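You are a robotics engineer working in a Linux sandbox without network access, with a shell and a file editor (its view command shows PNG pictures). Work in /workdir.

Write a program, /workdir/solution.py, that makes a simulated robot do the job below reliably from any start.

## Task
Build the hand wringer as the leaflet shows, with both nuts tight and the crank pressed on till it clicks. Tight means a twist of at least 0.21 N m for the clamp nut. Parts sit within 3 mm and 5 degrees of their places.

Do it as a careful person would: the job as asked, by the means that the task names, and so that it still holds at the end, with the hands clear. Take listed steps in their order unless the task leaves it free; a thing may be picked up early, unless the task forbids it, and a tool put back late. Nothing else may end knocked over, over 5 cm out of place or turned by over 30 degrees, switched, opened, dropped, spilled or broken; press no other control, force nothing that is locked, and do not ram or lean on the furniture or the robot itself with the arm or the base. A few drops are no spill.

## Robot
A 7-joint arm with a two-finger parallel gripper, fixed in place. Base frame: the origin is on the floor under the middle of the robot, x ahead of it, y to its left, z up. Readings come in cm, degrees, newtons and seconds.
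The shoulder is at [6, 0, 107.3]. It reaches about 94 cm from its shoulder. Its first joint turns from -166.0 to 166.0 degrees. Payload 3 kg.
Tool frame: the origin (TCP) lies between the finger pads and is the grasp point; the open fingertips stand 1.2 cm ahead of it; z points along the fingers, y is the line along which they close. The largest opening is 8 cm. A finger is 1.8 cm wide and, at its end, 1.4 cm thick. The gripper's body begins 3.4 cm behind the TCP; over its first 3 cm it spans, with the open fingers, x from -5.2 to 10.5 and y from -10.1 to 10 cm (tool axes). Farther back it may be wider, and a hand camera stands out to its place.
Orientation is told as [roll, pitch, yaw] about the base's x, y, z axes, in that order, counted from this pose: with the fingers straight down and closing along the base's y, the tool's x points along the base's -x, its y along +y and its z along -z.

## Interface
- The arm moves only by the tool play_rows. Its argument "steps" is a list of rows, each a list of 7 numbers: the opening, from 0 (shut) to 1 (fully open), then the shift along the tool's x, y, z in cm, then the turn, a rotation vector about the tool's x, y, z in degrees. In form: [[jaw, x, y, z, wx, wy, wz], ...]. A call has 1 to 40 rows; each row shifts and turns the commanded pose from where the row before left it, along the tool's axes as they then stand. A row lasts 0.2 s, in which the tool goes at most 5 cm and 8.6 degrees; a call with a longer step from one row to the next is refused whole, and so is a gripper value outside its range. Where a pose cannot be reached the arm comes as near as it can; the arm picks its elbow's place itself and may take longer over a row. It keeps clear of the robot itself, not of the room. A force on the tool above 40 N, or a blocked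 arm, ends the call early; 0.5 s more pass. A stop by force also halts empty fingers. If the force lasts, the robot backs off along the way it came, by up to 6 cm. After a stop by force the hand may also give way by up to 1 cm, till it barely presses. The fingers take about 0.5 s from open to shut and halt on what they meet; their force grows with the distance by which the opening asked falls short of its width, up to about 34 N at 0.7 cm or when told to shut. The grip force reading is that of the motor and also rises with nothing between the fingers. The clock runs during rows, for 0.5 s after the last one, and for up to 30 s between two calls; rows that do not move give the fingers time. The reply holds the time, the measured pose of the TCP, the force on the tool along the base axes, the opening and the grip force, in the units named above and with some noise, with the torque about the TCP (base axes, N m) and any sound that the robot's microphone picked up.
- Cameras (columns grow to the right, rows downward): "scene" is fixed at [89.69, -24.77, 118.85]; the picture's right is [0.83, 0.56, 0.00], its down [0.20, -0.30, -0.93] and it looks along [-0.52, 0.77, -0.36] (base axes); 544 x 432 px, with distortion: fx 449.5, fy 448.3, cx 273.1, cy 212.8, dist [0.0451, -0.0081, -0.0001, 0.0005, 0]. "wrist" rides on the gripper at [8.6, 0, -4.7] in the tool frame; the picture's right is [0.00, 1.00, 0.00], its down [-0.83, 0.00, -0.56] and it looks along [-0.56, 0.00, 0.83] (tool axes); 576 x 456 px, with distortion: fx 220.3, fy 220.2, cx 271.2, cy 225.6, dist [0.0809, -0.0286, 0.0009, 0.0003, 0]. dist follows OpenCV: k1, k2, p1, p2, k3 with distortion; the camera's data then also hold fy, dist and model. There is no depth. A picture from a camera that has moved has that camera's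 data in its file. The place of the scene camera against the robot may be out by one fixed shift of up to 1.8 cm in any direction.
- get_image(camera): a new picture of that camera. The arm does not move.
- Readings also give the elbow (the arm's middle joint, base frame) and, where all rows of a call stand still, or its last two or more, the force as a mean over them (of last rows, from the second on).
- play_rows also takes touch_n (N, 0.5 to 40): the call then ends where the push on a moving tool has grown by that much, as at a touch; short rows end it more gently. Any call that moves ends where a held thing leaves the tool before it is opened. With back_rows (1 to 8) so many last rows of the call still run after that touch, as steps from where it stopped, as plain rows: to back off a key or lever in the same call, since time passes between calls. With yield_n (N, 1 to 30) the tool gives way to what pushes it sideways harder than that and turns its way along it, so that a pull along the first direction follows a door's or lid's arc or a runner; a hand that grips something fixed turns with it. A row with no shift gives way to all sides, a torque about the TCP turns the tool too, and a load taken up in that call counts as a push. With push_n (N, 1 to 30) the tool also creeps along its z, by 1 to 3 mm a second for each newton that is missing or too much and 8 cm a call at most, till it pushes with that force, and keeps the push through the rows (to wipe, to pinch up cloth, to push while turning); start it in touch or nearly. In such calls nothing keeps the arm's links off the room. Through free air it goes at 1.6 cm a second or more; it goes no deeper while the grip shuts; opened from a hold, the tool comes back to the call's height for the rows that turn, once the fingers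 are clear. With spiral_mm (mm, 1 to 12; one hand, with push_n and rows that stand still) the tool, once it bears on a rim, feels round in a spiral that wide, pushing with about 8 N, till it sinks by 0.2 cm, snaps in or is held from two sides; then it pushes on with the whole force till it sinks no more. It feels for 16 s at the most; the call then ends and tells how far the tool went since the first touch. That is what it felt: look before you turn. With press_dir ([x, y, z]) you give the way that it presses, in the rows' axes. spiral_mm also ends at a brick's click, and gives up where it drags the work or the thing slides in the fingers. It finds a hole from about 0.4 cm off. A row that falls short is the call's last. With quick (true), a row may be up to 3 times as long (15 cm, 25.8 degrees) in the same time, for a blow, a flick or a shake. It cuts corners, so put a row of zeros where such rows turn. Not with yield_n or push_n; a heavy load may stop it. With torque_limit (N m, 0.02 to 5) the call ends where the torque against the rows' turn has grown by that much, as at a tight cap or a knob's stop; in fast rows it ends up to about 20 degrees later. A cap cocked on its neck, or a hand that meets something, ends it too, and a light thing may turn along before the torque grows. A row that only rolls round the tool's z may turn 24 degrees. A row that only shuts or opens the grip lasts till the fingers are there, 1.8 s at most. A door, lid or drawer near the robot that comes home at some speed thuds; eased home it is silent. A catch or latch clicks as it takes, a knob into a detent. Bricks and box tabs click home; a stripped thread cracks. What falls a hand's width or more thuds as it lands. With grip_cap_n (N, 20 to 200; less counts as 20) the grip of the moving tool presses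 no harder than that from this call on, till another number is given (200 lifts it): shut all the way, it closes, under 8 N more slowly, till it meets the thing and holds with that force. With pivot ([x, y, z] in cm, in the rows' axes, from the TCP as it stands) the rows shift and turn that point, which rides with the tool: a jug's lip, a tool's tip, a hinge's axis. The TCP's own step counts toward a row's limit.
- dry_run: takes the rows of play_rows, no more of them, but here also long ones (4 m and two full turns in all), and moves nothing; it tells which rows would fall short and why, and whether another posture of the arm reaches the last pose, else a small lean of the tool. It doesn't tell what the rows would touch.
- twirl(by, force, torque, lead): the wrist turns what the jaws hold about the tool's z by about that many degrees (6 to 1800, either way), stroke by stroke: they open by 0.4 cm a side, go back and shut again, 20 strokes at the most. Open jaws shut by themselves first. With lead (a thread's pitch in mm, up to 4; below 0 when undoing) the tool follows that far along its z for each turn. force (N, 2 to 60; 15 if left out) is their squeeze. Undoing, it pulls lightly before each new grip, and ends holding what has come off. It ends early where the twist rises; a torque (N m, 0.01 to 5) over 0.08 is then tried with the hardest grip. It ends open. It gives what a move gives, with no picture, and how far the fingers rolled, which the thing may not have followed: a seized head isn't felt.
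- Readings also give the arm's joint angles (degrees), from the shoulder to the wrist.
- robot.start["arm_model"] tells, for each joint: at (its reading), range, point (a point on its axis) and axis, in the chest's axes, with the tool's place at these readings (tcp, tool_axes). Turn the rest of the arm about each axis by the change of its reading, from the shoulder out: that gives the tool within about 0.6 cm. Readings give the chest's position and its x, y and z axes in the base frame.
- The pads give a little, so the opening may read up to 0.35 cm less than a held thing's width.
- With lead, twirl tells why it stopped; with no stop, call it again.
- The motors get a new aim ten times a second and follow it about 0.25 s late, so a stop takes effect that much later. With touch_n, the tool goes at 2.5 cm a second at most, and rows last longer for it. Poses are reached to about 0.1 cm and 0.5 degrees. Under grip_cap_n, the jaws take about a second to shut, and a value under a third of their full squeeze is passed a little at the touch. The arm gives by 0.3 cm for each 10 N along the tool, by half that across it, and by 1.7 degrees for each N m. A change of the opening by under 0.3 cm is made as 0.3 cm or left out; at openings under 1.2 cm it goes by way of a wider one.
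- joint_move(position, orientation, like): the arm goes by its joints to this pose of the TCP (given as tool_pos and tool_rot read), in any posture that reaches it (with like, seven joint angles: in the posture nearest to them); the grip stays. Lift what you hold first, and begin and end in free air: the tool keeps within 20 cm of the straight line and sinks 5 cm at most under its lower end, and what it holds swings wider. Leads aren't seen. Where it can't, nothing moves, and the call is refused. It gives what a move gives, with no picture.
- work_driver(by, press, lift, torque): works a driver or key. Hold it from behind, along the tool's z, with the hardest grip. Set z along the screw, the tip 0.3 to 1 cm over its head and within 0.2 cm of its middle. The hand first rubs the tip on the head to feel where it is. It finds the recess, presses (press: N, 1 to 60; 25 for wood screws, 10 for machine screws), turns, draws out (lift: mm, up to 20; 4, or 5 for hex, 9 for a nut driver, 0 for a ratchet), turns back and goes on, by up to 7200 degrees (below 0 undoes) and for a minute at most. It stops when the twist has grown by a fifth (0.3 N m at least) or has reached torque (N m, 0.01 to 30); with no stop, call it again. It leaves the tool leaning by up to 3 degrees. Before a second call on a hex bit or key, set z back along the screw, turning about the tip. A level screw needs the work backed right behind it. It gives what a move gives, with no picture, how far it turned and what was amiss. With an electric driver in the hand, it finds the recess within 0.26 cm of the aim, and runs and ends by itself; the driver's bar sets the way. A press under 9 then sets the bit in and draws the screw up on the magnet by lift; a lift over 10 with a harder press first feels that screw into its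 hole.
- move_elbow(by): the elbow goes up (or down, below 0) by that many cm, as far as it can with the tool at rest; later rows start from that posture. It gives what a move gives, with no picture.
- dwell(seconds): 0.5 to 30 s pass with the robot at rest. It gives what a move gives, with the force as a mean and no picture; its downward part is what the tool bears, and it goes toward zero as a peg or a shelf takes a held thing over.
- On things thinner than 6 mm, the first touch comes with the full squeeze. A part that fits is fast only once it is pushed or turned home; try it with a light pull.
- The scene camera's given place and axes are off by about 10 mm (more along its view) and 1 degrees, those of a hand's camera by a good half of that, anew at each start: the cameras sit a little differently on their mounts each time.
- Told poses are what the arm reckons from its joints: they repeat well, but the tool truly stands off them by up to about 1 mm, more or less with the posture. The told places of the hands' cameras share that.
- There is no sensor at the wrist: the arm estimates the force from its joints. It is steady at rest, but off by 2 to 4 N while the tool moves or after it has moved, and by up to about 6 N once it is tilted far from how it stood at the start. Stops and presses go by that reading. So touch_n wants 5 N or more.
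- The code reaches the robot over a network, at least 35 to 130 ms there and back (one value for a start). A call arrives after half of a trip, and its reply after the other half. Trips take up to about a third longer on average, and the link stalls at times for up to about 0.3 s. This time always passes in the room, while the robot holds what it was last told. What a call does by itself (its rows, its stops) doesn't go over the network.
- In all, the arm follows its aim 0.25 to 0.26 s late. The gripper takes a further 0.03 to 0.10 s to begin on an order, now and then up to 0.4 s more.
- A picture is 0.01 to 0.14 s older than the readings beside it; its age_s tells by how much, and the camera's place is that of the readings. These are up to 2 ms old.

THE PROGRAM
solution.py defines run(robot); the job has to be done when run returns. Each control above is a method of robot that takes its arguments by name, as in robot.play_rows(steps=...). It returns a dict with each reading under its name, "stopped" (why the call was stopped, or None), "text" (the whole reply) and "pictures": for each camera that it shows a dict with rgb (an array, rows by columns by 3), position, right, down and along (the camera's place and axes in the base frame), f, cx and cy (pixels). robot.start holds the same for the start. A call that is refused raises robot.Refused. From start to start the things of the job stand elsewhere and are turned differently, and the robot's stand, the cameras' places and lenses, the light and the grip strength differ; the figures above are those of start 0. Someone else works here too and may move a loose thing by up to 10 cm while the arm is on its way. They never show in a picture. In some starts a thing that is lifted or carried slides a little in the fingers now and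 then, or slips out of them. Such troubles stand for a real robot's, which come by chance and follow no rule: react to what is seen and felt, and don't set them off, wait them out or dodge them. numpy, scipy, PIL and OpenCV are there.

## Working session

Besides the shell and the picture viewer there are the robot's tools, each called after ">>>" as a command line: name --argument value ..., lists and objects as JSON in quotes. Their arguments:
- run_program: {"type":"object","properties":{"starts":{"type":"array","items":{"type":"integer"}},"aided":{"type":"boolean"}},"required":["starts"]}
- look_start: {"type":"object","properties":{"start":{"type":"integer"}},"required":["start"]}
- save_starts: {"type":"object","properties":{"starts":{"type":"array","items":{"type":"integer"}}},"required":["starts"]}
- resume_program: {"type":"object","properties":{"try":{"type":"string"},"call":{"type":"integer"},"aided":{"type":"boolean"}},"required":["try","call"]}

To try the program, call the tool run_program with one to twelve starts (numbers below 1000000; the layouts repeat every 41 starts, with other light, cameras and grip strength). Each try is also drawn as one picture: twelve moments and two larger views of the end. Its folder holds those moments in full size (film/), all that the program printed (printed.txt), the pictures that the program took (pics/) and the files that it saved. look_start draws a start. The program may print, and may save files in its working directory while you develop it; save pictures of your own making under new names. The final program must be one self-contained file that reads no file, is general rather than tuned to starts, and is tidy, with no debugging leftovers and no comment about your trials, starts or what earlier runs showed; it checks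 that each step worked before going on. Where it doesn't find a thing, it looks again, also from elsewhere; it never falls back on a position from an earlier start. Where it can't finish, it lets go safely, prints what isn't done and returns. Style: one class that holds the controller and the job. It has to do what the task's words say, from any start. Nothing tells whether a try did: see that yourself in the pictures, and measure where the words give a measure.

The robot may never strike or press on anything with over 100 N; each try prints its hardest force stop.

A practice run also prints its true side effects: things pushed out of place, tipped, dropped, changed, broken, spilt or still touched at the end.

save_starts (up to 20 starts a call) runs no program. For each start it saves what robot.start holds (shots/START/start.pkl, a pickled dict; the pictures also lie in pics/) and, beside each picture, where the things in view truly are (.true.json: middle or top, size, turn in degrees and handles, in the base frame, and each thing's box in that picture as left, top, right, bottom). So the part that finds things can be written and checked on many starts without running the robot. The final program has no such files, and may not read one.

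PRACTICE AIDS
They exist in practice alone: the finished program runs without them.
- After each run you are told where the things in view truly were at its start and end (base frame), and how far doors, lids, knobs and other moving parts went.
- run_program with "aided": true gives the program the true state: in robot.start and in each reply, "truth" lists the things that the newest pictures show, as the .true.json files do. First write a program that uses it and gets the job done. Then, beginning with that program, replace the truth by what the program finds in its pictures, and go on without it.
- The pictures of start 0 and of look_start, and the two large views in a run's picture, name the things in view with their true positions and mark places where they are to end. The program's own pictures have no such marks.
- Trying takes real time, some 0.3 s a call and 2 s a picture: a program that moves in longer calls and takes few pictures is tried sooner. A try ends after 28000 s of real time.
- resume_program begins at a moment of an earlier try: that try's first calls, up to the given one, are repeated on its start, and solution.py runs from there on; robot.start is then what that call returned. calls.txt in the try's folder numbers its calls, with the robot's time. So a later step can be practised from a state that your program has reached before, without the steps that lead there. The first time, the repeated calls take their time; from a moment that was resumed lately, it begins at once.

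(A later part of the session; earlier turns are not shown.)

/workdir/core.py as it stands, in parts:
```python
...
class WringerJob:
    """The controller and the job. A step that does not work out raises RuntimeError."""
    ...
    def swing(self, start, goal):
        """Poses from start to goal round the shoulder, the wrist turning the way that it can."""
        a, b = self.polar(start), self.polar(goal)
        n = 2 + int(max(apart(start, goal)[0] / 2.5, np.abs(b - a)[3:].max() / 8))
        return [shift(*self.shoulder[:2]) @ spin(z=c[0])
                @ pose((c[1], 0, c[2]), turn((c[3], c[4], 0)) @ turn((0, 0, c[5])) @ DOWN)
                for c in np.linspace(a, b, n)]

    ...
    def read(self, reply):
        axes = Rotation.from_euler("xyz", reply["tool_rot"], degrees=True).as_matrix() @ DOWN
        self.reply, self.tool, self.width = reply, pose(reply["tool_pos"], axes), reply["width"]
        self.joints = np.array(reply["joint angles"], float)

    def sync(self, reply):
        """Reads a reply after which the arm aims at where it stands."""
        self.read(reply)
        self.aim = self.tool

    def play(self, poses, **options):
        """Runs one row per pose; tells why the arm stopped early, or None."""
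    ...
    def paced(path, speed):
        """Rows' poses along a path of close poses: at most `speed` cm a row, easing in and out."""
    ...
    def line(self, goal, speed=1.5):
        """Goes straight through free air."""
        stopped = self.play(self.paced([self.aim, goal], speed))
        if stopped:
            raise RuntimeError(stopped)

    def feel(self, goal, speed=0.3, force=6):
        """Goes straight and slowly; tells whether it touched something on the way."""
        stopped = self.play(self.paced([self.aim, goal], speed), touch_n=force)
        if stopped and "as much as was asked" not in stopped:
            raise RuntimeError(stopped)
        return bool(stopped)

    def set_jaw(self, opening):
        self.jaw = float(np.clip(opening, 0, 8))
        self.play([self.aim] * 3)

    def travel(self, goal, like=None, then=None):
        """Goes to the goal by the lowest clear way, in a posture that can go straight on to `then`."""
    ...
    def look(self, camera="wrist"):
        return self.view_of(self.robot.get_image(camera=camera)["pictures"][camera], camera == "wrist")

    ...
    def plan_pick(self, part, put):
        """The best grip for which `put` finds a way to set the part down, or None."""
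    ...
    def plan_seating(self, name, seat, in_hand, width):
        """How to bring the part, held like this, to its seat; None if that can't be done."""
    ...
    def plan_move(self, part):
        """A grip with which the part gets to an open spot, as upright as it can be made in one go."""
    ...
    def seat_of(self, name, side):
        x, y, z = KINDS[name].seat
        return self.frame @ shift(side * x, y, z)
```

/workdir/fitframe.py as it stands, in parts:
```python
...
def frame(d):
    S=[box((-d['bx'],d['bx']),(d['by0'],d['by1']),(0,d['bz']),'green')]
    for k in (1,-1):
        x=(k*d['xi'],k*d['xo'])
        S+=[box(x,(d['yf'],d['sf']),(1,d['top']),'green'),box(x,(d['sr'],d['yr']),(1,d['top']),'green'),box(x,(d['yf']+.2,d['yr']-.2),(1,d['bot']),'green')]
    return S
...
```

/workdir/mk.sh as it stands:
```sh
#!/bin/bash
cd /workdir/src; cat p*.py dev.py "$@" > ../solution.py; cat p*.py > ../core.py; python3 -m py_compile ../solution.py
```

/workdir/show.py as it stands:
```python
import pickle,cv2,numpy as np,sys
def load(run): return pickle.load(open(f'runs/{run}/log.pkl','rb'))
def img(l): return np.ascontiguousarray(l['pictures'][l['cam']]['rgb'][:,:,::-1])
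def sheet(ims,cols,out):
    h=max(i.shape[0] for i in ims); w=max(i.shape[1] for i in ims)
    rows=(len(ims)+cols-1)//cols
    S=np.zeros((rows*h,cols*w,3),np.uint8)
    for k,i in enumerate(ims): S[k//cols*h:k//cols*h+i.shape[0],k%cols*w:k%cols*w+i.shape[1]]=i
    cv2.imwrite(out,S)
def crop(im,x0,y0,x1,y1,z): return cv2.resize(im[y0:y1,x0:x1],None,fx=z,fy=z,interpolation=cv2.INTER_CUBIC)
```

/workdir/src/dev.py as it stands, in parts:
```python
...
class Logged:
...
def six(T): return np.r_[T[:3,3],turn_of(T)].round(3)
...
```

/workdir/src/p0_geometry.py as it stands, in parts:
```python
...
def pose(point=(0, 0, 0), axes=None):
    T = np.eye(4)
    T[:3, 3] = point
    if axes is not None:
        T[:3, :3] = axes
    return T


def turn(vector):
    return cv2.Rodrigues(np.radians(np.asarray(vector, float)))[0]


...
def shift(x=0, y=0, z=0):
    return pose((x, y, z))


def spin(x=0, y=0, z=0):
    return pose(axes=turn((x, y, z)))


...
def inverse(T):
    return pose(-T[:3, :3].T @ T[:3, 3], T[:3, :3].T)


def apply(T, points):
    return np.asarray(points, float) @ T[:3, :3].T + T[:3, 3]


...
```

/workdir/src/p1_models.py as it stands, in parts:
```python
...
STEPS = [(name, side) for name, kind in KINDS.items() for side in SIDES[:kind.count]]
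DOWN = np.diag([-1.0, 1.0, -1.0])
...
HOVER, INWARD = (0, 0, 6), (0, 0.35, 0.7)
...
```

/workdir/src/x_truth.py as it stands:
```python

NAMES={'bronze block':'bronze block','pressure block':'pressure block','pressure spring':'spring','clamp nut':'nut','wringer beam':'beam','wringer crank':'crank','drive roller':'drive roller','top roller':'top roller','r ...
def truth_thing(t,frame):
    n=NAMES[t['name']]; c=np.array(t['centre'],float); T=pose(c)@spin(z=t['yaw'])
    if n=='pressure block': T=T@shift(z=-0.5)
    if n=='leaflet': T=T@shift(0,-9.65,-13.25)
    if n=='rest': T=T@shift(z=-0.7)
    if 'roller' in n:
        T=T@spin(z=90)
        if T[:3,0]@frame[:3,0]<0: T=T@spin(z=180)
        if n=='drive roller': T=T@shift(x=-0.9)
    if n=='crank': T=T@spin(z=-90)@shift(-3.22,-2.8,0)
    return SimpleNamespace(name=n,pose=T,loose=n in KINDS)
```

View /workdir/start0/pics/000_scene.png

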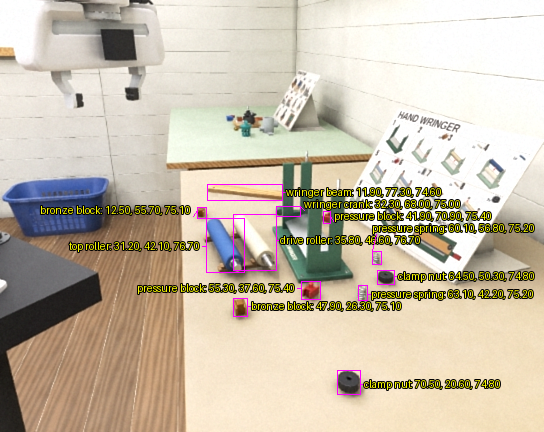

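View /workdir/start0/pics/000_wrist.png

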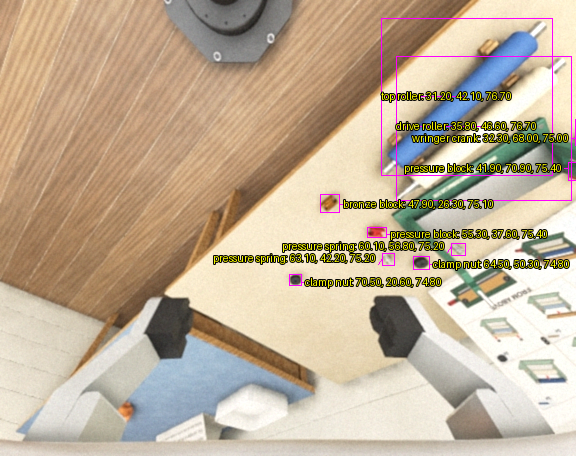

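```bash
cd /workdir; tail -5 runs/014_start3/calls.txt; ls runs/014_start3; cat runs/014_start3/printed.txt | tail -12
cat > src/x_lib.py <<'EOF'

def vert(p,yaw):
    return pose(p,turn((0,0,yaw))@DOWN)
def hop(j,goal,h=74+30,speed=1.5):
    up=j.aim.copy(); up[2,3]=max(h,up[2,3])
    j.line(up,3)
    g=goal.copy(); g[2,3]=max(h,g[2,3])
    j.play(j.paced(j.swing(j.aim,g),3))
    return j.line(goal,speed)
def save(r,j,robot,**k):
    pickle.dump(dict(pics=r.pics,start={k:v for k,v in robot.start.items()},frame=j.frame,mount=j.mount,tone=j.table_tone,**k),open('log.pkl','wb'))
EOF
cat > src/e_7.py <<'EOF'
def run(robot):
    r=Logged(robot)
    j=WringerJob(r); r.verbose=False
    F=shift(60.03,9.99,74)@spin(z=-90); j.frame=F
    def say(t): print(t,'#',r.n,j.reply['tool_pos'],j.reply['tool_rot'],'F',j.reply['ft_force'],'M',j.reply['wrist_torque'],'w',j.width,np.round(j.reply['joint angles']))
    def truth(name):
        v=j.look(); L=[t for t in r.pics[-1]['truth'] if t['name']==name]; print(L); return L
    try:
        j.jaw=5
        hop(j,shift(69,1,90)@spin(y=-10)@vert((0,0,0),90)); L=truth('clamp nut')
        G=vert((0,0,0),90)
        hop(j,shift(70.3,1.0,82)@G,h=85); j.look()
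        j.line(shift(70.3,1.0,75.45)@G,0.8); say('at')
        j.set_jaw(0); say('grip'); truth('clamp nut')
        g=lambda z: vert(apply(F,(11,2.1,z)),30)
        hop(j,g(22.5),h=74+27); truth('clamp nut')
        j.feel(g(19),0.2,6); say('touch'); truth('clamp nut')
        j.sync(r.twirl(by=360,force=15,torque=0.3,lead=1.0)); print(j.reply['text']); truth('clamp nut')
    finally:
        save(r,j,robot)
EOF
./mk.sh x_lib.py x_truth.py e_7.py
```

```text
138 254.4 s play_rows
139 254.5 s get_image
140 256.6 s play_rows
141 256.7 s get_image
142 256.9 s get_image
calls.txt
film
film.png
log.pkl
pics
printed.txt
solution.py
['stopped', 'text', 'clock', 'tool_pos', 'tool_rot', 'ft_force', 'wrist_torque', 'width', 'grip_force', 'joint angles', 'elbow', "joints allow a turn about the tool's z of", 'chest position', 'chest axes', 'hardest press of base, trunk or arm so far', 'stops so far', 'truth', 'pictures', 'arm_model']
above # 4 [72.8, 17.71, 81.97] [0.1, 20.0, 0.1] F [-2.8, -0.5, -0.2] M [0.06, -0.33, 0.03] w 3.02 [10. 56.  5. 66.  1. 77. 14.]
at # 5 [72.81, 17.77, 76.36] [0.3, 19.2, 0.1] F [-2.8, -1.5, 4.9] M [0.3, -0.35, 0.04] w 3.02 [11. 62.  5. 65.  1. 72. 13.]
grip # 6 [72.79, 17.8, 76.33] [0.2, 19.5, 0.1] F [-1.1, -0.3, 3.8] M [0.19, -0.08, 0.01] w 1.42 [11. 62.  5. 65.  1. 72. 13.]
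spring # 12 [60.13, 20.98, 91.36] [0.1, 20.1, -0.1] F [-0.1, -0.3, 0.1] M [0.27, 0.05, 0.18] w 1.42 [ 13.  27.   7. 103.   4.  69.  18.]
[([60.0, 21.0, 89.9], -73.0, 1), ([60.0, -1.0, 89.9], -28.0, 1)]
grip # 21 [45.78, 43.88, 75.33] [0.3, 0.0, 80.2] F [-0.5, -1.5, -0.2] M [0.41, -0.06, -0.19] w 4.54 [ 31.  40.  15. 115. -21.  28. -18.]
hover # 25 [61.08, 10.03, 96.31] [0.1, 0.0, -90.3] F [-0.2, -2.3, -2.1] M [0.35, -0.12, 0.05] w 4.54 [ 10.  10.   1. 123.  -0.  47. 101.]
[([61.1, 10.0, 95.6], -90.0, 0)]
beam # 27 [61.03, 10.0, 92.64] [0.3, 0.0, -90.2] F [-0.9, -2.7, 4.2] M [0.7, -0.11, -0.07] w 4.54 [ 10.  13.   1. 125.  -0.  42. 101.]
[([61.1, 10.0, 91.9], -90.0, 0)]
[([61.1, 10.0, 91.9], -90.0, 0)]
```

>>> resume_program --try "014_start3" --call 142 --aided true

```text
start 3: the program crashed; ended at 267 s after 3 calls; force stops 1, the hardest at 42 N; side effects: none; picture: runs/016_start3/film.png
truly, at the start (base frame, cm): drive roller middle [49.3, 7.0, 76.7], turned 175.0 degrees; top roller middle [43.0, 8.5, 76.7], turned 175.0 degrees; bronze block middle [36.4, 30.3, 75.1], turned -159.0 degrees; pressure block middle [50.3, 26.0, 75.4], turned 16.0 degrees; pressure spring middle [72.7, 17.7, 75.2], turned -72.0 degrees; bronze block middle [41.0, -8.3, 75.1], turned -14.0 degrees; pressure block middle [58.6, -12.8, 75.4], turned 154.0 degrees; pressure spring middle [57.9, -7.4, 75.2], turned 55.0 degrees; wringer beam middle [45.8, 43.9, 74.6], turned 80.0 degrees; clamp nut middle [72.0, 6.7, 74.8], turned 95.0 degrees; clamp nut middle [70.3, 1.0, 74.8], turned 142.0 degrees; wringer crank middle [67.5, 32.5, 75.0], turned -32.0 degrees; roller rest middle [46.0, 8.2, 74.7], turned -95.0 degrees; wringer leaflet middle [87.3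, 8.8, 87.3], turned -84.0 degrees
truly, at the end (base frame, cm): drive roller middle [60.0, 9.1, 82.4], turned 0.0 degrees; top roller middle [60.0, 9.9, 86.1], turned 180.0 degrees; pressure block middle [60.0, 21.0, 88.3], turned -90.0 degrees; pressure spring middle [60.0, 21.0, 89.9], turned -73.0 degrees; bronze block middle [60.0, -1.0, 80.5], turned -90.0 degrees; pressure block middle [60.0, -1.1, 88.3], turned 90.0 degrees; pressure spring middle [60.0, -1.0, 89.9], turned -28.0 degrees; wringer beam middle [61.1, 10.0, 91.9], turned -90.0 degrees; clamp nut middle [72.0, 6.7, 74.8], turned 95.0 degrees; clamp nut middle [70.3, 1.0, 74.8], turned 142.0 degrees; wringer crank middle [67.5, 32.5, 75.0], turned -32.0 degrees; wringer leaflet middle [87.4, 8.8, 87.3], turned -84.0 degrees; roller rest middle [46.0, 8.2, 74.7], turned -95.0 degrees
  #3 play_rows {'steps': 12} t 267.0 p [69.12, 1.0, 90.63] [-9.4, 0.3, 89.9] F [0.5, 0.0, -1.0] M [0.3, -0.02, -0.04] w 5.04 0.1 q [-4, 23, 6, 117, -5, 32, -86] stopped in row 12: the force on the tool passed its limit at 42 N (the readings are from after the stop); the commanded pose is now the measured one
Traceback (most recent call last):
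  File "solution.py", line 981, in run
    hop(j,shift(69,1,90)@spin(y=-10)@vert((0,0,0),90)); L=truth('clamp nut')
    ~~~^^^^^^^^^^^^^^^^^^^^^^^^^^^^^^^^^^^^^^^^^^^^^^^
  File "solution.py", line 956, in hop
    return j.line(goal,speed)
           ~~~~~~^^^^^^^^^^^^
  File "solution.py", line 593, in line
    raise RuntimeError(stopped)
RuntimeError: stopped in row 12: the force on the tool passed its limit at 42 N (the readings are from after the stop); the commanded pose is now the measured one
```

```bash
cd /workdir
cat > src/e_7.py <<'EOF'
def setup3(r,robot):
    j=WringerJob(r)
    F=shift(60.03,9.99,74)@spin(z=-90); j.frame=F
    T=lambda n,c,y: truth_thing(dict(name=n,centre=c,yaw=y),F)
    j.things=[SimpleNamespace(name='frame',pose=F,loose=False),T('wringer leaflet',[87.3,8.8,87.3],-84),T('roller rest',[46,8.2,74.7],-95)]
    j.things+=[SimpleNamespace(name=n,pose=j.seat_of(n,s),loose=False) for n,s in STEPS[:-3]]
    j.things+=[T('clamp nut',[72,6.7,74.8],95),T('clamp nut',[70.3,1,74.8],142),T('wringer crank',[67.5,32.5,75],-32)]
    return j
def run(robot):
    r=Logged(robot); j=setup3(r,robot)
    def say(t): print(t,'#',r.n,j.reply['clock'],j.reply['tool_pos'],j.reply['tool_rot'],'F',j.reply['ft_force'],'M',j.reply['wrist_torque'],'w',j.width,np.round(j.reply['joint angles']))
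    def truth(name):
        v=j.look(); L=[t for t in r.pics[-1]['truth'] if t['name']==name]; print([{k:v for k,v in t.items() if k not in ('name','box','size')} for t in L]); return L
    try:
        part=j.things[-2]; seat=j.seat_of('nut',1)
        g=j.plan_pick(part,lambda g:j.plan_seating('nut',seat,g.in_hand,g.width))
        print('direct',g and six(g.tool))
        if not g:
            g=j.plan_move(part); print('move',six(g.tool),six(g.put.goal))
            j.jaw=g.jaw
            j.travel(shift(*HOVER)@g.tool,g.joints,g.tool); say('hover'); truth('clamp nut')
            j.line(g.tool,0.8); j.set_jaw(0); say('grip'); j.held,j.in_hand=part,g.in_hand
            j.line(shift(*HOVER)@g.tool,1.5); truth('clamp nut')
            j.travel(g.put.before,g.put.joints,g.put.release); j.line(shift(z=.05)@g.put.release,0.8); say('down')
            j.set_jaw(4.2); j.held=None; part.pose=g.put.goal; j.line(g.put.before); truth('clamp nut')
            g=j.plan_pick(part,lambda g:j.plan_seating('nut',seat,g.in_hand,g.width))
        j.jaw=g.jaw
        j.travel(shift(*HOVER)@g.tool,g.joints,g.tool); say('hover'); truth('clamp nut')
        j.line(g.tool,0.8); j.set_jaw(0); say('grip'); j.held,j.in_hand=part,g.in_hand
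        j.line(shift(*HOVER)@g.tool,1.5); truth('clamp nut')
        j.travel(g.put.before,g.put.joints); say('before'); truth('clamp nut')
        print(j.feel(g.put.release,0.2,6)); say('touch'); truth('clamp nut')
        j.sync(r.twirl(by=360,force=15,torque=0.3,lead=1.0)); print(j.reply['text']); truth('clamp nut')
    finally:
        save(r,j,robot)
EOF
./mk.sh x_lib.py x_truth.py e_7.py
```

```text
(no output)
```

>>> resume_program --try "014_start3" --call 142 --aided true

```text
start 3: the program crashed; ended at 257 s after 0 calls; force stops 0; side effects: none; picture: runs/017_start3/film.png
truly, at the start (base frame, cm): drive roller middle [49.3, 7.0, 76.7], turned 175.0 degrees; top roller middle [43.0, 8.5, 76.7], turned 175.0 degrees; bronze block middle [36.4, 30.3, 75.1], turned -159.0 degrees; pressure block middle [50.3, 26.0, 75.4], turned 16.0 degrees; pressure spring middle [72.7, 17.7, 75.2], turned -72.0 degrees; bronze block middle [41.0, -8.3, 75.1], turned -14.0 degrees; pressure block middle [58.6, -12.8, 75.4], turned 154.0 degrees; pressure spring middle [57.9, -7.4, 75.2], turned 55.0 degrees; wringer beam middle [45.8, 43.9, 74.6], turned 80.0 degrees; clamp nut middle [72.0, 6.7, 74.8], turned 95.0 degrees; clamp nut middle [70.3, 1.0, 74.8], turned 142.0 degrees; wringer crank middle [67.5, 32.5, 75.0], turned -32.0 degrees; roller rest middle [46.0, 8.2, 74.7], turned -95.0 degrees; wringer leaflet middle [87.3, 8.8, 87.3], turned -84.0 degrees
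truly, at the end (base frame, cm): drive roller middle [60.0, 9.1, 82.4], turned 0.0 degrees; top roller middle [60.0, 9.9, 86.1], turned 180.0 degrees; pressure block middle [60.0, 21.0, 88.3], turned -90.0 degrees; bronze block middle [60.0, -1.0, 80.5], turned -90.0 degrees; pressure block middle [60.0, -1.1, 88.3], turned 90.0 degrees; pressure spring middle [60.0, -1.0, 89.9], turned -28.0 degrees; wringer beam middle [61.1, 10.0, 91.9], turned -90.0 degrees; clamp nut middle [72.0, 6.7, 74.8], turned 95.0 degrees; clamp nut middle [70.3, 1.0, 74.8], turned 142.0 degrees; roller rest middle [46.0, 8.2, 74.7], turned -95.0 degrees; wringer leaflet middle [87.4, 8.8, 87.3], turned -84.0 degrees
direct None
Traceback (most recent call last):
  File "solution.py", line 990, in run
    g=j.plan_move(part); print('move',six(g.tool),six(g.put.goal))
  File "solution.py", line 918, in plan_move
    spots = self.open_spots(part)
  File "solution.py", line 885, in open_spots
    inside = np.array([cv2.pointPolygonTest(self.ground, tuple(spot), True) for spot in spots])
                       ~~~~~~~~~~~~~~~~~~~~^^^^^^^^^^^^^^^^^^^^^^^^^^^^^^^^
cv2.error: OpenCV(4.12.0) /io/opencv/modules/imgproc/src/geometry.cpp:105: error: (-215:Assertion failed) total >= 0 && (depth == CV_32S || depth == CV_32F) in function 'pointPolygonTest'
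```

```bash
cd /workdir; sed -i 's|^    return j$|    j.map_room(); j.ground=cv2.convexHull(np.vstack([j.cloud[j.cloud[:,2]<76.5,:2],[(36.4,30.3),(41,-8.3),(58.6,-12.8),(45.8,43.9)]]).astype(np.float32))\n    return j|' src/e_7.py; ./mk.sh x_lib.py x_truth.py e_7.py
```

```text
(no output)
```

>>> resume_program --try "014_start3" --call 142 --aided true

```text
start 3: the program ran to its end; ended at 371 s after 26 calls; force stops 0; side effects: none; picture: runs/018_start3/film.png
truly, at the start (base frame, cm): drive roller middle [49.3, 7.0, 76.7], turned 175.0 degrees; top roller middle [43.0, 8.5, 76.7], turned 175.0 degrees; bronze block middle [36.4, 30.3, 75.1], turned -159.0 degrees; pressure block middle [50.3, 26.0, 75.4], turned 16.0 degrees; pressure spring middle [72.7, 17.7, 75.2], turned -72.0 degrees; bronze block middle [41.0, -8.3, 75.1], turned -14.0 degrees; pressure block middle [58.6, -12.8, 75.4], turned 154.0 degrees; pressure spring middle [57.9, -7.4, 75.2], turned 55.0 degrees; wringer beam middle [45.8, 43.9, 74.6], turned 80.0 degrees; clamp nut middle [72.0, 6.7, 74.8], turned 95.0 degrees; clamp nut middle [70.3, 1.0, 74.8], turned 142.0 degrees; wringer crank middle [67.5, 32.5, 75.0], turned -32.0 degrees; roller rest middle [46.0, 8.2, 74.7], turned -95.0 degrees; wringer leaflet middle [87.3, 8.8, 87.3], turned -84.0 degrees
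truly, at the end (base frame, cm): drive roller middle [60.0, 9.1, 82.4], turned 0.0 degrees; top roller middle [60.0, 9.9, 86.1], turned 180.0 degrees; pressure block middle [60.0, 21.0, 88.3], turned -90.0 degrees; pressure spring middle [60.0, 21.0, 89.9], turned -73.0 degrees; bronze block middle [60.0, -1.0, 80.5], turned -90.0 degrees; pressure block middle [60.0, -1.1, 88.3], turned 90.0 degrees; pressure spring middle [60.0, -1.0, 89.9], turned -28.0 degrees; wringer beam middle [61.1, 10.0, 91.9], turned -90.0 degrees; clamp nut middle [72.0, 6.7, 74.8], turned 95.0 degrees; clamp nut middle [62.1, -1.0, 93.8], turned -60.0 degrees; roller rest middle [46.0, 8.2, 74.7], turned -95.0 degrees; wringer leaflet middle [87.4, 8.8, 87.3], turned -84.0 degrees
oot_top_z': [74.0, 75.6]}]
hover # 15 328.3 [42.03, 24.02, 81.45] [0.0, 0.0, 75.1] F [-2.0, -2.6, -1.0] M [0.35, -0.12, -0.04] w 5.03 [ 32.  13.   1. 150.  -1.  18. -41.]
[{'centre': [72.0, 6.7, 74.8], 'yaw': 95.0, 'tilt': 0, 'foot_top_z': [74.0, 75.6]}, {'centre': [42.1, 24.0, 74.8], 'yaw': -15.0, 'tilt': 0, 'foot_top_z': [74.0, 75.6]}]
grip # 18 332.5 [41.92, 23.93, 75.48] [0.0, 0.0, 75.1] F [-1.8, -2.6, -0.8] M [0.37, -0.18, -0.18] w 2.92 [ 33.  24.   1. 147.  -2.   9. -40.]
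[{'centre': [72.0, 6.7, 74.8], 'yaw': 95.0, 'tilt': 0, 'foot_top_z': [74.0, 75.6]}, {'centre': [42.0, 24.1, 80.8], 'yaw': -15.0, 'tilt': 0, 'foot_top_z': [80.0, 81.6]}]
before # 21 339.4 [62.1, -1.06, 95.97] [0.1, 0.1, 29.7] F [-0.8, -1.2, -0.2] M [0.32, 0.0, -0.05] w 2.92 [ 16.  11. -17. 123.   4.  47. -34.]
[{'centre': [72.0, 6.7, 74.8], 'yaw': 95.0, 'tilt': 0, 'foot_top_z': [74.0, 75.6]}, {'centre': [62.2, -1.0, 95.3], 'yaw': -61.0, 'tilt': 0, 'foot_top_z': [94.5, 96.1]}]
  #23 play_rows {'steps': 10, 'touch_n': 6} t 341.6 p [62.08, -1.05, 95.22] [0.1, 0.2, 29.8] F [-0.1, -0.4, -1.1] M [0.17, -0.03, -0.12] w 2.92 41.2 q [16, 11, -17, 123, 5, 46, -34] stopped in row 7: the force on the tool changed by as much as was asked; the commanded pose now lies on the row's line, as far along as the tool got
True
touch # 23 341.6 [62.08, -1.05, 95.22] [0.1, 0.2, 29.8] F [-0.1, -0.4, -1.1] M [0.17, -0.03, -0.12] w 2.92 [ 16.  11. -17. 123.   5.  46. -34.]
[{'centre': [72.0, 6.7, 74.8], 'yaw': 95.0, 'tilt': 0, 'foot_top_z': [74.0, 75.6]}, {'centre': [62.2, -1.0, 94.6], 'yaw': -61.0, 'tilt': 0, 'foot_top_z': [93.7, 95.4]}]
  #25 twirl {'by': 360, 'force': 15, 'torque': 0.3, 'lead': 1.0} t 371.0 p [62.15, -0.98, 95.13] [-0.3, 0.5, 30.0] F [-1.5, -0.7, -0.5] M [0.35, -0.26, -0.11] w 4.54 0.0 q [31, 13, -33, 123, 9, 47, -37] fingers rolled: 360.0 strokes: 4
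clock: 371.0
tool_pos: [62.15, -0.98, 95.13]
tool_rot: [-0.3, 0.5, 30.0]
ft_force: [-1.5, -0.7, -0.5]
mean force: [-1.53, -0.87, -0.5]
wrist_torque: [0.35, -0.26, -0.11]
width: 4.54
grip_force: 0.0
joint angles: [31.2, 13.2, -32.8, 122.9, 9.1, 46.6, -37.2]
elbow: [20.29, 3.42, 136.48]
chest position: [0.0, 0.0, 107.32]
chest axes: [[1.0, 0.0, 0.0], [0.0, 1.0, 0.0], [0.0, 0.0, 1.0]]
hardest press of base, trunk or arm so far: 41 N
stops so far: 1
fingers rolled: 360.0
strokes: 4
[{'centre': [72.0, 6.7, 74.8], 'yaw': 95.0, 'tilt': 0, 'foot_top_z': [74.0, 75.6]}, {'centre': [62.1, -1.0, 93.8], 'yaw': -60.0, 'tilt': 0, 'foot_top_z': [93.0, 94.6]}]
```

```bash
cd /workdir; cat runs/018_start3/printed.txt | cut -c1-260 | head -12; tail -3 runs/018_start3/calls.txt; python3 -c "
from show import *
L=load('018_start3'); P=L['pics']; print(len(P))
sheet([img(P[i]) for i in (0,3,5,7)],2,'/tmp/a.png')
sheet([crop(img(P[i]),190,250,370,400,3) for i in (4,5,6,7)],2,'/tmp/b.png')"
```

```text
direct None
move [  70.603    0.872   75.649  -30.381 -149.326   -7.575] [ 42.03  23.99  74.8    0.     0.   -90.  ]
hover # 1 292.5 [70.73, 0.9, 81.69] [0.0, 27.9, -22.9] F [-1.1, 0.0, 0.5] M [-0.07, -0.27, -0.01] w 5.04 [-5. 52.  4. 74.  6. 80. 19.]
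[{'centre': [72.0, 6.7, 74.8], 'yaw': 95.0, 'tilt': 0, 'foot_top_z': [74.0, 75.6]}, {'centre': [70.3, 1.0, 74.8], 'yaw': 142.0, 'tilt': 0, 'foot_top_z': [74.0, 75.6]}]
grip # 4 296.7 [70.72, 0.88, 75.63] [0.0, 27.9, -22.9] F [-1.4, 1.6, 0.1] M [-0.02, -0.06, 0.17] w 2.83 [-5. 59.  4. 72.  6. 76. 18.]
[{'centre': [72.0, 6.7, 74.8], 'yaw': 95.0, 'tilt': 0, 'foot_top_z': [74.0, 75.6]}, {'centre': [70.3, 1.0, 80.8], 'yaw': 142.0, 'tilt': 0, 'foot_top_z': [80.0, 81.6]}]
down # 9 312.9 [41.77, 24.04, 75.65] [0.1, 27.9, -179.9] F [-0.8, -0.3, -1.2] M [0.25, -0.04, -0.22] w 2.83 [ -25.   39.   52.  145. -121.   42.  -50.]
[{'centre': [72.0, 6.7, 74.8], 'yaw': 95.0, 'tilt': 0, 'foot_top_z': [74.0, 75.6]}, {'centre': [42.1, 24.0, 74.8], 'yaw': -15.0, 'tilt': 0, 'foot_top_z': [74.0, 75.6]}]
hover # 15 328.3 [42.03, 24.02, 81.45] [0.0, 0.0, 75.1] F [-2.0, -2.6, -1.0] M [0.35, -0.12, -0.04] w 5.03 [ 32.  13.   1. 150.  -1.  18. -41.]
[{'centre': [72.0, 6.7, 74.8], 'yaw': 95.0, 'tilt': 0, 'foot_top_z': [74.0, 75.6]}, {'centre': [42.1, 24.0, 74.8], 'yaw': -15.0, 'tilt': 0, 'foot_top_z': [74.0, 75.6]}]
grip # 18 332.5 [41.92, 23.93, 75.48] [0.0, 0.0, 75.1] F [-1.8, -2.6, -0.8] M [0.37, -0.18, -0.18] w 2.92 [ 33.  24.   1. 147.  -2.   9. -40.]
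[{'centre': [72.0, 6.7, 74.8], 'yaw': 95.0, 'tilt': 0, 'foot_top_z': [74.0, 75.6]}, {'centre': [42.0, 24.1, 80.8], 'yaw': -15.0, 'tilt': 0, 'foot_top_z': [80.0, 81.6]}]
166 341.8 s get_image
167 371.0 s twirl
168 371.2 s get_image
8
```

View /tmp/a.png

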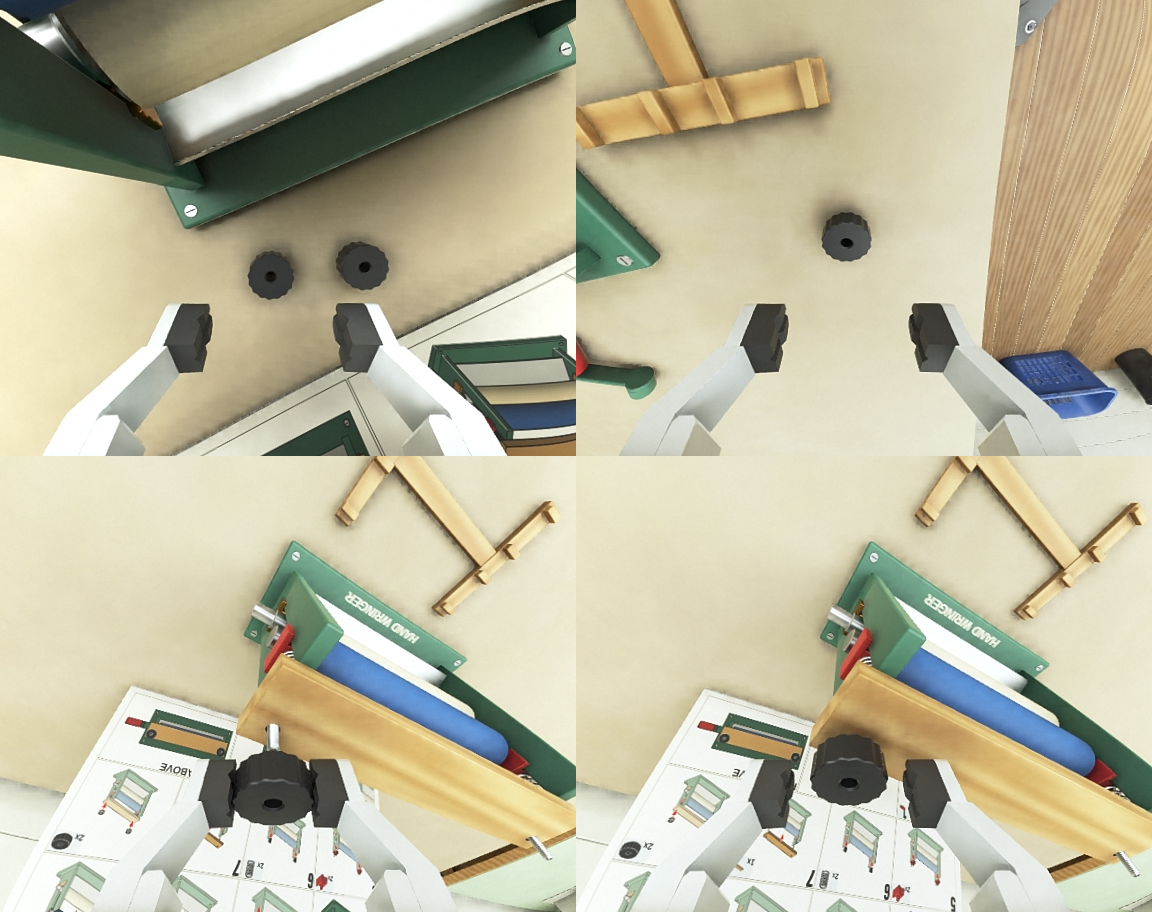

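```bash
cd /workdir; python3 - <<'EOF'
s=open('src/e_7.py').read()
i=s.index('    try:\n'); 
open('src/x_s3.py','w').write(s[:s.index('def run')])
open('src/e_8.py','w').write(s[s.index('def run'):i]+'''    try:
        j.jaw=4.5
        j.line(vert((62.1,-1.0,94.45),30),0.5)
        for k in range(7):
            j.sync(r.twirl(by=360,force=15,torque=0.3,lead=1.0)); truth('clamp nut')
            if 'rolled: 360' not in j.reply['text']: break
        print(j.reply['text'])
    finally:
        save(r,j,robot)
''')
EOF
sed -i "s/L=\[t for t in r.pics\[-1\]\['truth'\] if t\['name'\]==name\]/L=[t for t in r.pics[-1]['truth'] if t['name'] in (name,'wringer beam') and t['centre'][2]>80]/" src/e_8.py
./mk.sh x_lib.py x_truth.py x_s3.py e_8.py
```

```text
(no output)
```

>>> resume_program --try "018_start3" --call 168 --aided true

```text
start 3: the program ran to its end; ended at 544 s after 13 calls; force stops 0; side effects: none; picture: runs/019_start3/film.png
truly, at the start (base frame, cm): drive roller middle [49.3, 7.0, 76.7], turned 175.0 degrees; top roller middle [43.0, 8.5, 76.7], turned 175.0 degrees; bronze block middle [36.4, 30.3, 75.1], turned -159.0 degrees; pressure block middle [50.3, 26.0, 75.4], turned 16.0 degrees; pressure spring middle [72.7, 17.7, 75.2], turned -72.0 degrees; bronze block middle [41.0, -8.3, 75.1], turned -14.0 degrees; pressure block middle [58.6, -12.8, 75.4], turned 154.0 degrees; pressure spring middle [57.9, -7.4, 75.2], turned 55.0 degrees; wringer beam middle [45.8, 43.9, 74.6], turned 80.0 degrees; clamp nut middle [72.0, 6.7, 74.8], turned 95.0 degrees; clamp nut middle [70.3, 1.0, 74.8], turned 142.0 degrees; wringer crank middle [67.5, 32.5, 75.0], turned -32.0 degrees; roller rest middle [46.0, 8.2, 74.7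], turned -95.0 degrees; wringer leaflet middle [87.3, 8.8, 87.3], turned -84.0 degrees
truly, at the end (base frame, cm): drive roller middle [60.0, 9.1, 82.4], turned 0.0 degrees; top roller middle [60.0, 9.9, 86.1], turned 180.0 degrees; pressure block middle [60.0, 21.0, 88.3], turned -90.0 degrees; bronze block middle [60.0, -1.0, 80.5], turned -90.0 degrees; pressure block middle [60.0, -1.1, 88.3], turned 90.0 degrees; pressure spring middle [60.0, -1.0, 89.9], turned -28.0 degrees; wringer beam middle [61.0, 10.0, 91.9], turned -90.0 degrees; clamp nut middle [72.0, 6.7, 74.8], turned 95.0 degrees; clamp nut middle [62.1, -1.0, 93.3], turned 129.0 degrees; roller rest middle [46.0, 8.2, 74.7], turned -95.0 degrees; wringer leaflet middle [87.4, 8.8, 87.3], turned -84.0 degrees
-1.2, -1.8] M [0.22, -0.16, -0.01] w 4.54 0.1 q [30, 14, -31, 123, 10, 46, -37] fingers rolled: 360.0 strokes: 4
[{'centre': [61.1, 10.0, 91.9], 'yaw': -90.0, 'tilt': 0, 'foot_top_z': [91.3, 92.5]}, {'centre': [62.1, -1.0, 93.6], 'yaw': -60.0, 'tilt': 0, 'foot_top_z': [92.8, 94.4]}]
  #6 twirl {'by': 360, 'force': 15, 'torque': 0.3, 'lead': 1.0} t 459.8 p [62.12, -1.02, 94.13] [0.1, 0.6, 32.7] F [-1.9, -1.1, -1.1] M [0.19, -0.07, -0.22] w 4.55 0.0 q [16, 13, -18, 123, 5, 45, -37] fingers rolled: 360.0 strokes: 4
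[{'centre': [61.1, 10.0, 91.9], 'yaw': -90.0, 'tilt': 0, 'foot_top_z': [91.3, 92.5]}, {'centre': [62.1, -1.0, 93.5], 'yaw': -57.0, 'tilt': 0, 'foot_top_z': [92.7, 94.3]}]
  #8 twirl {'by': 360, 'force': 15, 'torque': 0.3, 'lead': 1.0} t 488.6 p [62.12, -1.02, 94.01] [0.3, 0.9, 32.3] F [-0.6, -1.1, -1.3] M [0.24, -0.17, -0.12] w 4.55 0.1 q [8, 12, -9, 123, 2, 46, -35] fingers rolled: 360.0 strokes: 4
[{'centre': [61.1, 10.0, 91.9], 'yaw': -90.0, 'tilt': 0, 'foot_top_z': [91.3, 92.5]}, {'centre': [62.1, -1.0, 93.4], 'yaw': -57.0, 'tilt': 0, 'foot_top_z': [92.6, 94.2]}]
  #10 twirl {'by': 360, 'force': 15, 'torque': 0.3, 'lead': 1.0} t 518.0 p [62.09, -1.01, 93.85] [0.2, 0.8, 32.3] F [-1.0, -1.3, -2.1] M [0.2, -0.12, 0.0] w 4.55 0.1 q [3, 12, -4, 123, 1, 45, -34] fingers rolled: 360.0 strokes: 4
[{'centre': [61.1, 10.0, 91.9], 'yaw': -90.0, 'tilt': 0, 'foot_top_z': [91.3, 92.5]}, {'centre': [62.1, -1.0, 93.3], 'yaw': -56.0, 'tilt': 0, 'foot_top_z': [92.5, 94.1]}]
  #12 twirl {'by': 360, 'force': 15, 'torque': 0.3, 'lead': 1.0} t 543.7 p [62.12, -0.98, 93.82] [0.4, 0.0, 85.8] F [-0.2, -0.8, -1.6] M [0.13, 0.08, -0.04] w 4.57 0.0 q [-4, 12, 4, 124, -1, 45, -86] fingers rolled: 169.0 strokes: 4 stopped: the twist at the wrist rose to the torque asked for
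[{'centre': [61.0, 10.0, 91.9], 'yaw': -90.0, 'tilt': 0, 'foot_top_z': [91.3, 92.5]}, {'centre': [62.1, -1.0, 93.3], 'yaw': 129.0, 'tilt': 0, 'foot_top_z': [92.5, 94.1]}]
clock: 543.7
tool_pos: [62.12, -0.98, 93.82]
tool_rot: [0.4, 0.0, 85.8]
ft_force: [-0.2, -0.8, -1.6]
mean force: [-0.34, -0.87, -1.4]
wrist_torque: [0.13, 0.08, -0.04]
width: 4.57
grip_force: 0.0
joint angles: [-4.5, 12.4, 3.5, 123.5, -1.1, 44.6, -86.1]
elbow: [20.79, -0.71, 136.41]
chest position: [0.0, 0.0, 107.32]
chest axes: [[1.0, 0.0, 0.0], [0.0, 1.0, 0.0], [0.0, 0.0, 1.0]]
hardest press of base, trunk or arm so far: 41 N
stops so far: 1
fingers rolled: 169.0
strokes: 4
stopped: the twist at the wrist rose to the torque asked for
```

```bash
cd /workdir; cut -c1-330 runs/019_start3/printed.txt | head -14; tail -3 runs/019_start3/calls.txt; cat src/e_8.py | head -8
```

```text
  #2 twirl {'by': 360, 'force': 15, 'torque': 0.3, 'lead': 1.0} t 401.7 p [62.11, -1.01, 94.37] [0.0, 0.0, 29.9] F [-1.3, -1.2, -0.6] M [0.32, -0.17, -0.06] w 4.54 0.0 q [29, 14, -31, 124, 10, 45, -38] fingers rolled: 360.0 strokes: 4
[{'centre': [61.1, 10.0, 91.9], 'yaw': -90.0, 'tilt': 0, 'foot_top_z': [91.3, 92.5]}, {'centre': [62.1, -1.0, 93.7], 'yaw': -60.0, 'tilt': 0, 'foot_top_z': [92.9, 94.5]}]
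  #4 twirl {'by': 360, 'force': 15, 'torque': 0.3, 'lead': 1.0} t 431.3 p [62.15, -0.97, 94.24] [0.0, 0.5, 29.3] F [-1.3, -1.2, -1.8] M [0.22, -0.16, -0.01] w 4.54 0.1 q [30, 14, -31, 123, 10, 46, -37] fingers rolled: 360.0 strokes: 4
[{'centre': [61.1, 10.0, 91.9], 'yaw': -90.0, 'tilt': 0, 'foot_top_z': [91.3, 92.5]}, {'centre': [62.1, -1.0, 93.6], 'yaw': -60.0, 'tilt': 0, 'foot_top_z': [92.8, 94.4]}]
  #6 twirl {'by': 360, 'force': 15, 'torque': 0.3, 'lead': 1.0} t 459.8 p [62.12, -1.02, 94.13] [0.1, 0.6, 32.7] F [-1.9, -1.1, -1.1] M [0.19, -0.07, -0.22] w 4.55 0.0 q [16, 13, -18, 123, 5, 45, -37] fingers rolled: 360.0 strokes: 4
[{'centre': [61.1, 10.0, 91.9], 'yaw': -90.0, 'tilt': 0, 'foot_top_z': [91.3, 92.5]}, {'centre': [62.1, -1.0, 93.5], 'yaw': -57.0, 'tilt': 0, 'foot_top_z': [92.7, 94.3]}]
  #8 twirl {'by': 360, 'force': 15, 'torque': 0.3, 'lead': 1.0} t 488.6 p [62.12, -1.02, 94.01] [0.3, 0.9, 32.3] F [-0.6, -1.1, -1.3] M [0.24, -0.17, -0.12] w 4.55 0.1 q [8, 12, -9, 123, 2, 46, -35] fingers rolled: 360.0 strokes: 4
[{'centre': [61.1, 10.0, 91.9], 'yaw': -90.0, 'tilt': 0, 'foot_top_z': [91.3, 92.5]}, {'centre': [62.1, -1.0, 93.4], 'yaw': -57.0, 'tilt': 0, 'foot_top_z': [92.6, 94.2]}]
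  #10 twirl {'by': 360, 'force': 15, 'torque': 0.3, 'lead': 1.0} t 518.0 p [62.09, -1.01, 93.85] [0.2, 0.8, 32.3] F [-1.0, -1.3, -2.1] M [0.2, -0.12, 0.0] w 4.55 0.1 q [3, 12, -4, 123, 1, 45, -34] fingers rolled: 360.0 strokes: 4
[{'centre': [61.1, 10.0, 91.9], 'yaw': -90.0, 'tilt': 0, 'foot_top_z': [91.3, 92.5]}, {'centre': [62.1, -1.0, 93.3], 'yaw': -56.0, 'tilt': 0, 'foot_top_z': [92.5, 94.1]}]
  #12 twirl {'by': 360, 'force': 15, 'torque': 0.3, 'lead': 1.0} t 543.7 p [62.12, -0.98, 93.82] [0.4, 0.0, 85.8] F [-0.2, -0.8, -1.6] M [0.13, 0.08, -0.04] w 4.57 0.0 q [-4, 12, 4, 124, -1, 45, -86] fingers rolled: 169.0 strokes: 4 stopped: the twist at the wrist rose to the torque asked for
[{'centre': [61.0, 10.0, 91.9], 'yaw': -90.0, 'tilt': 0, 'foot_top_z': [91.3, 92.5]}, {'centre': [62.1, -1.0, 93.3], 'yaw': 129.0, 'tilt': 0, 'foot_top_z': [92.5, 94.1]}]
clock: 543.7
tool_pos: [62.12, -0.98, 93.82]
179 518.1 s get_image
180 543.7 s twirl
181 543.8 s get_image
def run(robot):
    r=Logged(robot); j=setup3(r,robot)
    def say(t): print(t,'#',r.n,j.reply['clock'],j.reply['tool_pos'],j.reply['tool_rot'],'F',j.reply['ft_force'],'M',j.reply['wrist_torque'],'w',j.width,np.round(j.reply['joint angles']))
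    def truth(name):
        v=j.look(); L=[t for t in r.pics[-1]['truth'] if t['name'] in (name,'wringer beam') and t['centre'][2]>80]; print([{k:v for k,v in t.items() if k not in ('name','box','size')} for t in L]); return L
    try:
        j.jaw=4.5
        j.line(vert((62.1,-1.0,94.45),30),0.5)
```

```bash
cd /workdir
python3 - <<'EOF'
s=open('src/e_8.py').read()
i=s.index('    try:\n')
open('src/e_9.py','w').write(s[:i]+'''    try:
        j.jaw=4.5
        def roll(n,step):
            out=[]
            for k in range(n):
                j.play([j.aim@spin(z=step)]+[j.aim@spin(z=step)]*3); out.append((j.reply['tool_rot'][2],j.reply['wrist_torque'][2]))
            print(out)
        j.line(vert((62.11,-1.0,93.85),85),0.5)
        roll(3,-3); roll(6,3); truth('clamp nut')
        j.set_jaw(0); say('shut')
        roll(12,3); truth('clamp nut')
        j.set_jaw(4.5); truth('clamp nut')
        for tq in (0.3,0.4,0.5,0.7):
            j.sync(r.twirl(by=360,force=15,torque=tq,lead=1.0)); truth('clamp nut')
    finally:
        save(r,j,robot)
''')
EOF
./mk.sh x_lib.py x_truth.py x_s3.py e_9.py
```

```text
(no output)
```

>>> resume_program --try "019_start3" --call 181 --aided true

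```text
start 3: the program ran to its end; ended at 690 s after 35 calls; force stops 0; side effects: none; picture: runs/020_start3/film.png
truly, at the start (base frame, cm): drive roller middle [49.3, 7.0, 76.7], turned 175.0 degrees; top roller middle [43.0, 8.5, 76.7], turned 175.0 degrees; bronze block middle [36.4, 30.3, 75.1], turned -159.0 degrees; pressure block middle [50.3, 26.0, 75.4], turned 16.0 degrees; pressure spring middle [72.7, 17.7, 75.2], turned -72.0 degrees; bronze block middle [41.0, -8.3, 75.1], turned -14.0 degrees; pressure block middle [58.6, -12.8, 75.4], turned 154.0 degrees; pressure spring middle [57.9, -7.4, 75.2], turned 55.0 degrees; wringer beam middle [45.8, 43.9, 74.6], turned 80.0 degrees; clamp nut middle [72.0, 6.7, 74.8], turned 95.0 degrees; clamp nut middle [70.3, 1.0, 74.8], turned 142.0 degrees; wringer crank middle [67.5, 32.5, 75.0], turned -32.0 degrees; roller rest middle [46.0, 8.2, 74.7], turned -95.0 degrees; wringer leaflet middle [87.3, 8.8, 87.3], turned -84.0 degrees
truly, at the end (base frame, cm): drive roller middle [60.0, 9.1, 82.4], turned 0.0 degrees; top roller middle [60.0, 9.9, 86.1], turned 180.0 degrees; pressure block middle [60.0, 21.0, 88.3], turned -90.0 degrees; pressure spring middle [60.0, 21.0, 89.9], turned -73.0 degrees; bronze block middle [60.0, -1.0, 80.5], turned -90.0 degrees; pressure block middle [60.0, -1.1, 88.3], turned 90.0 degrees; pressure spring middle [60.0, -1.0, 89.9], turned -28.0 degrees; wringer beam middle [61.0, 10.0, 91.9], turned -90.0 degrees; clamp nut middle [72.0, 6.7, 74.8], turned 95.0 degrees; clamp nut middle [62.1, -1.0, 93.3], turned 112.0 degrees; roller rest middle [46.0, 8.2, 74.7], turned -95.0 degrees; wringer leaflet middle [87.4, 8.8, 87.3], turned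 -84.0 degrees
 0, 'foot_top_z': [91.3, 92.5]}, {'centre': [62.1, -1.0, 93.3], 'yaw': 129.0, 'tilt': 0, 'foot_top_z': [92.5, 94.1]}]
shut # 12 559.1 [62.1, -1.05, 93.83] [0.0, 0.0, 76.3] F [0.8, -2.0, 1.6] M [0.56, 0.42, -0.09] w 2.89 [ -4.  12.   3. 124.  -1.  44. -77.]
[(73.7, 0.25), (70.7, 0.15), (67.7, 0.31), (64.5, 0.27), (61.4, 0.01), (58.4, -0.18), (55.3, 0.09), (52.2, -0.04), (49.5, -0.04), (46.7, 0.11), (43.9, 0.21), (41.0, 0.13)]
[{'centre': [61.0, 10.0, 91.9], 'yaw': -90.0, 'tilt': 0, 'foot_top_z': [91.3, 92.5]}, {'centre': [62.1, -1.0, 93.3], 'yaw': 119.0, 'tilt': 0, 'foot_top_z': [92.5, 94.1]}]
[{'centre': [61.0, 10.0, 91.9], 'yaw': -90.0, 'tilt': 0, 'foot_top_z': [91.3, 92.5]}, {'centre': [62.1, -1.0, 93.3], 'yaw': 119.0, 'tilt': 0, 'foot_top_z': [92.5, 94.1]}]
  #28 twirl {'by': 360, 'force': 15, 'torque': 0.3, 'lead': 1.0} t 589.8 p [62.09, -1.02, 93.8] [0.0, 0.2, 39.6] F [-0.1, -2.0, -0.1] M [0.2, 0.18, -0.19] w 4.5 0.0 q [0, 12, -1, 124, 0, 44, -41] fingers rolled: 0.0 strokes: 2 stopped: the twist at the wrist rose to the torque asked for
[{'centre': [61.0, 10.0, 91.9], 'yaw': -90.0, 'tilt': 0, 'foot_top_z': [91.3, 92.5]}, {'centre': [62.1, -1.0, 93.3], 'yaw': 118.0, 'tilt': 0, 'foot_top_z': [92.5, 94.1]}]
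  #30 twirl {'by': 360, 'force': 15, 'torque': 0.4, 'lead': 1.0} t 617.1 p [62.13, -0.99, 93.79] [0.0, 0.4, 42.0] F [-1.2, -0.4, 0.0] M [0.03, -0.17, -0.26] w 4.46 0.2 q [-2, 12, 1, 124, -1, 44, -42] fingers rolled: 177.0 strokes: 4 stopped: the twist at the wrist rose to the torque asked for
[{'centre': [61.0, 10.0, 91.9], 'yaw': -90.0, 'tilt': 0, 'foot_top_z': [91.3, 92.5]}, {'centre': [62.1, -1.0, 93.3], 'yaw': 118.0, 'tilt': 0, 'foot_top_z': [92.5, 94.1]}]
  #32 twirl {'by': 360, 'force': 15, 'torque': 0.5, 'lead': 1.0} t 658.3 p [61.96, -1.14, 93.75] [0.0, 0.6, 43.3] F [-1.0, -0.7, 0.0] M [0.21, 0.11, -0.09] w 4.49 0.1 q [-3, 12, 2, 124, -1, 44, -44] fingers rolled: 360.0 strokes: 6
[{'centre': [61.0, 10.0, 91.9], 'yaw': -90.0, 'tilt': 0, 'foot_top_z': [91.3, 92.5]}, {'centre': [62.1, -1.0, 93.3], 'yaw': 116.0, 'tilt': 0, 'foot_top_z': [92.5, 94.1]}]
  #34 twirl {'by': 360, 'force': 15, 'torque': 0.7, 'lead': 1.0} t 689.5 p [62.0, -1.12, 93.86] [0.0, 0.7, 43.3] F [0.6, -0.7, -1.6] M [0.22, 0.07, -0.17] w 4.43 0.1 q [-4, 12, 3, 124, -2, 45, -43] fingers rolled: 360.0 strokes: 4
[{'centre': [61.0, 10.0, 91.9], 'yaw': -90.0, 'tilt': 0, 'foot_top_z': [91.3, 92.5]}, {'centre': [62.1, -1.0, 93.3], 'yaw': 112.0, 'tilt': 0, 'foot_top_z': [92.5, 94.1]}]
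```

```bash
cd /workdir
python3 - <<'EOF'
s=open('src/e_8.py').read()
i=s.index('    try:\n')
open('src/e_10.py','w').write(s[:i].replace("in (name,'wringer beam') and t['centre'][2]>80","==name")+'''    try:
        j.jaw=4.5; j.things[-2].pose=j.seat_of('nut',1)
        j.line(shift(z=6)@j.aim)
        part=j.things[-1]; seat=j.seat_of('crank',1)
        g=j.plan_pick(part,lambda g:j.plan_seating('crank',seat,g.in_hand,g.width))
        print('direct',g and (six(g.tool),six(g.in_hand),six(inverse(j.frame)@g.put.release)))
        j.jaw=g.jaw
        j.travel(shift(*HOVER)@g.tool,g.joints,g.tool); say('hover'); truth('wringer crank')
        j.line(g.tool,0.8); j.set_jaw(0); say('grip'); j.held,j.in_hand=part,g.in_hand; truth('wringer crank')
        j.line(shift(*HOVER)@g.tool,1.5); truth('wringer crank')
        j.travel(g.put.before,g.put.joints,g.put.release); say('before'); truth('wringer crank')
        X=lambda d: shift(*(d*j.frame[:3,0]))@g.put.release
        j.line(X(2.1),0.5); truth('wringer crank'); j.look('scene')
        print(j.feel(X(-0.3),0.15,7)); say('touch'); truth('wringer crank'); j.look('scene')
    finally:
        save(r,j,robot)
''')
EOF
./mk.sh x_lib.py x_truth.py x_s3.py e_10.py
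```

```text
(no output)
```

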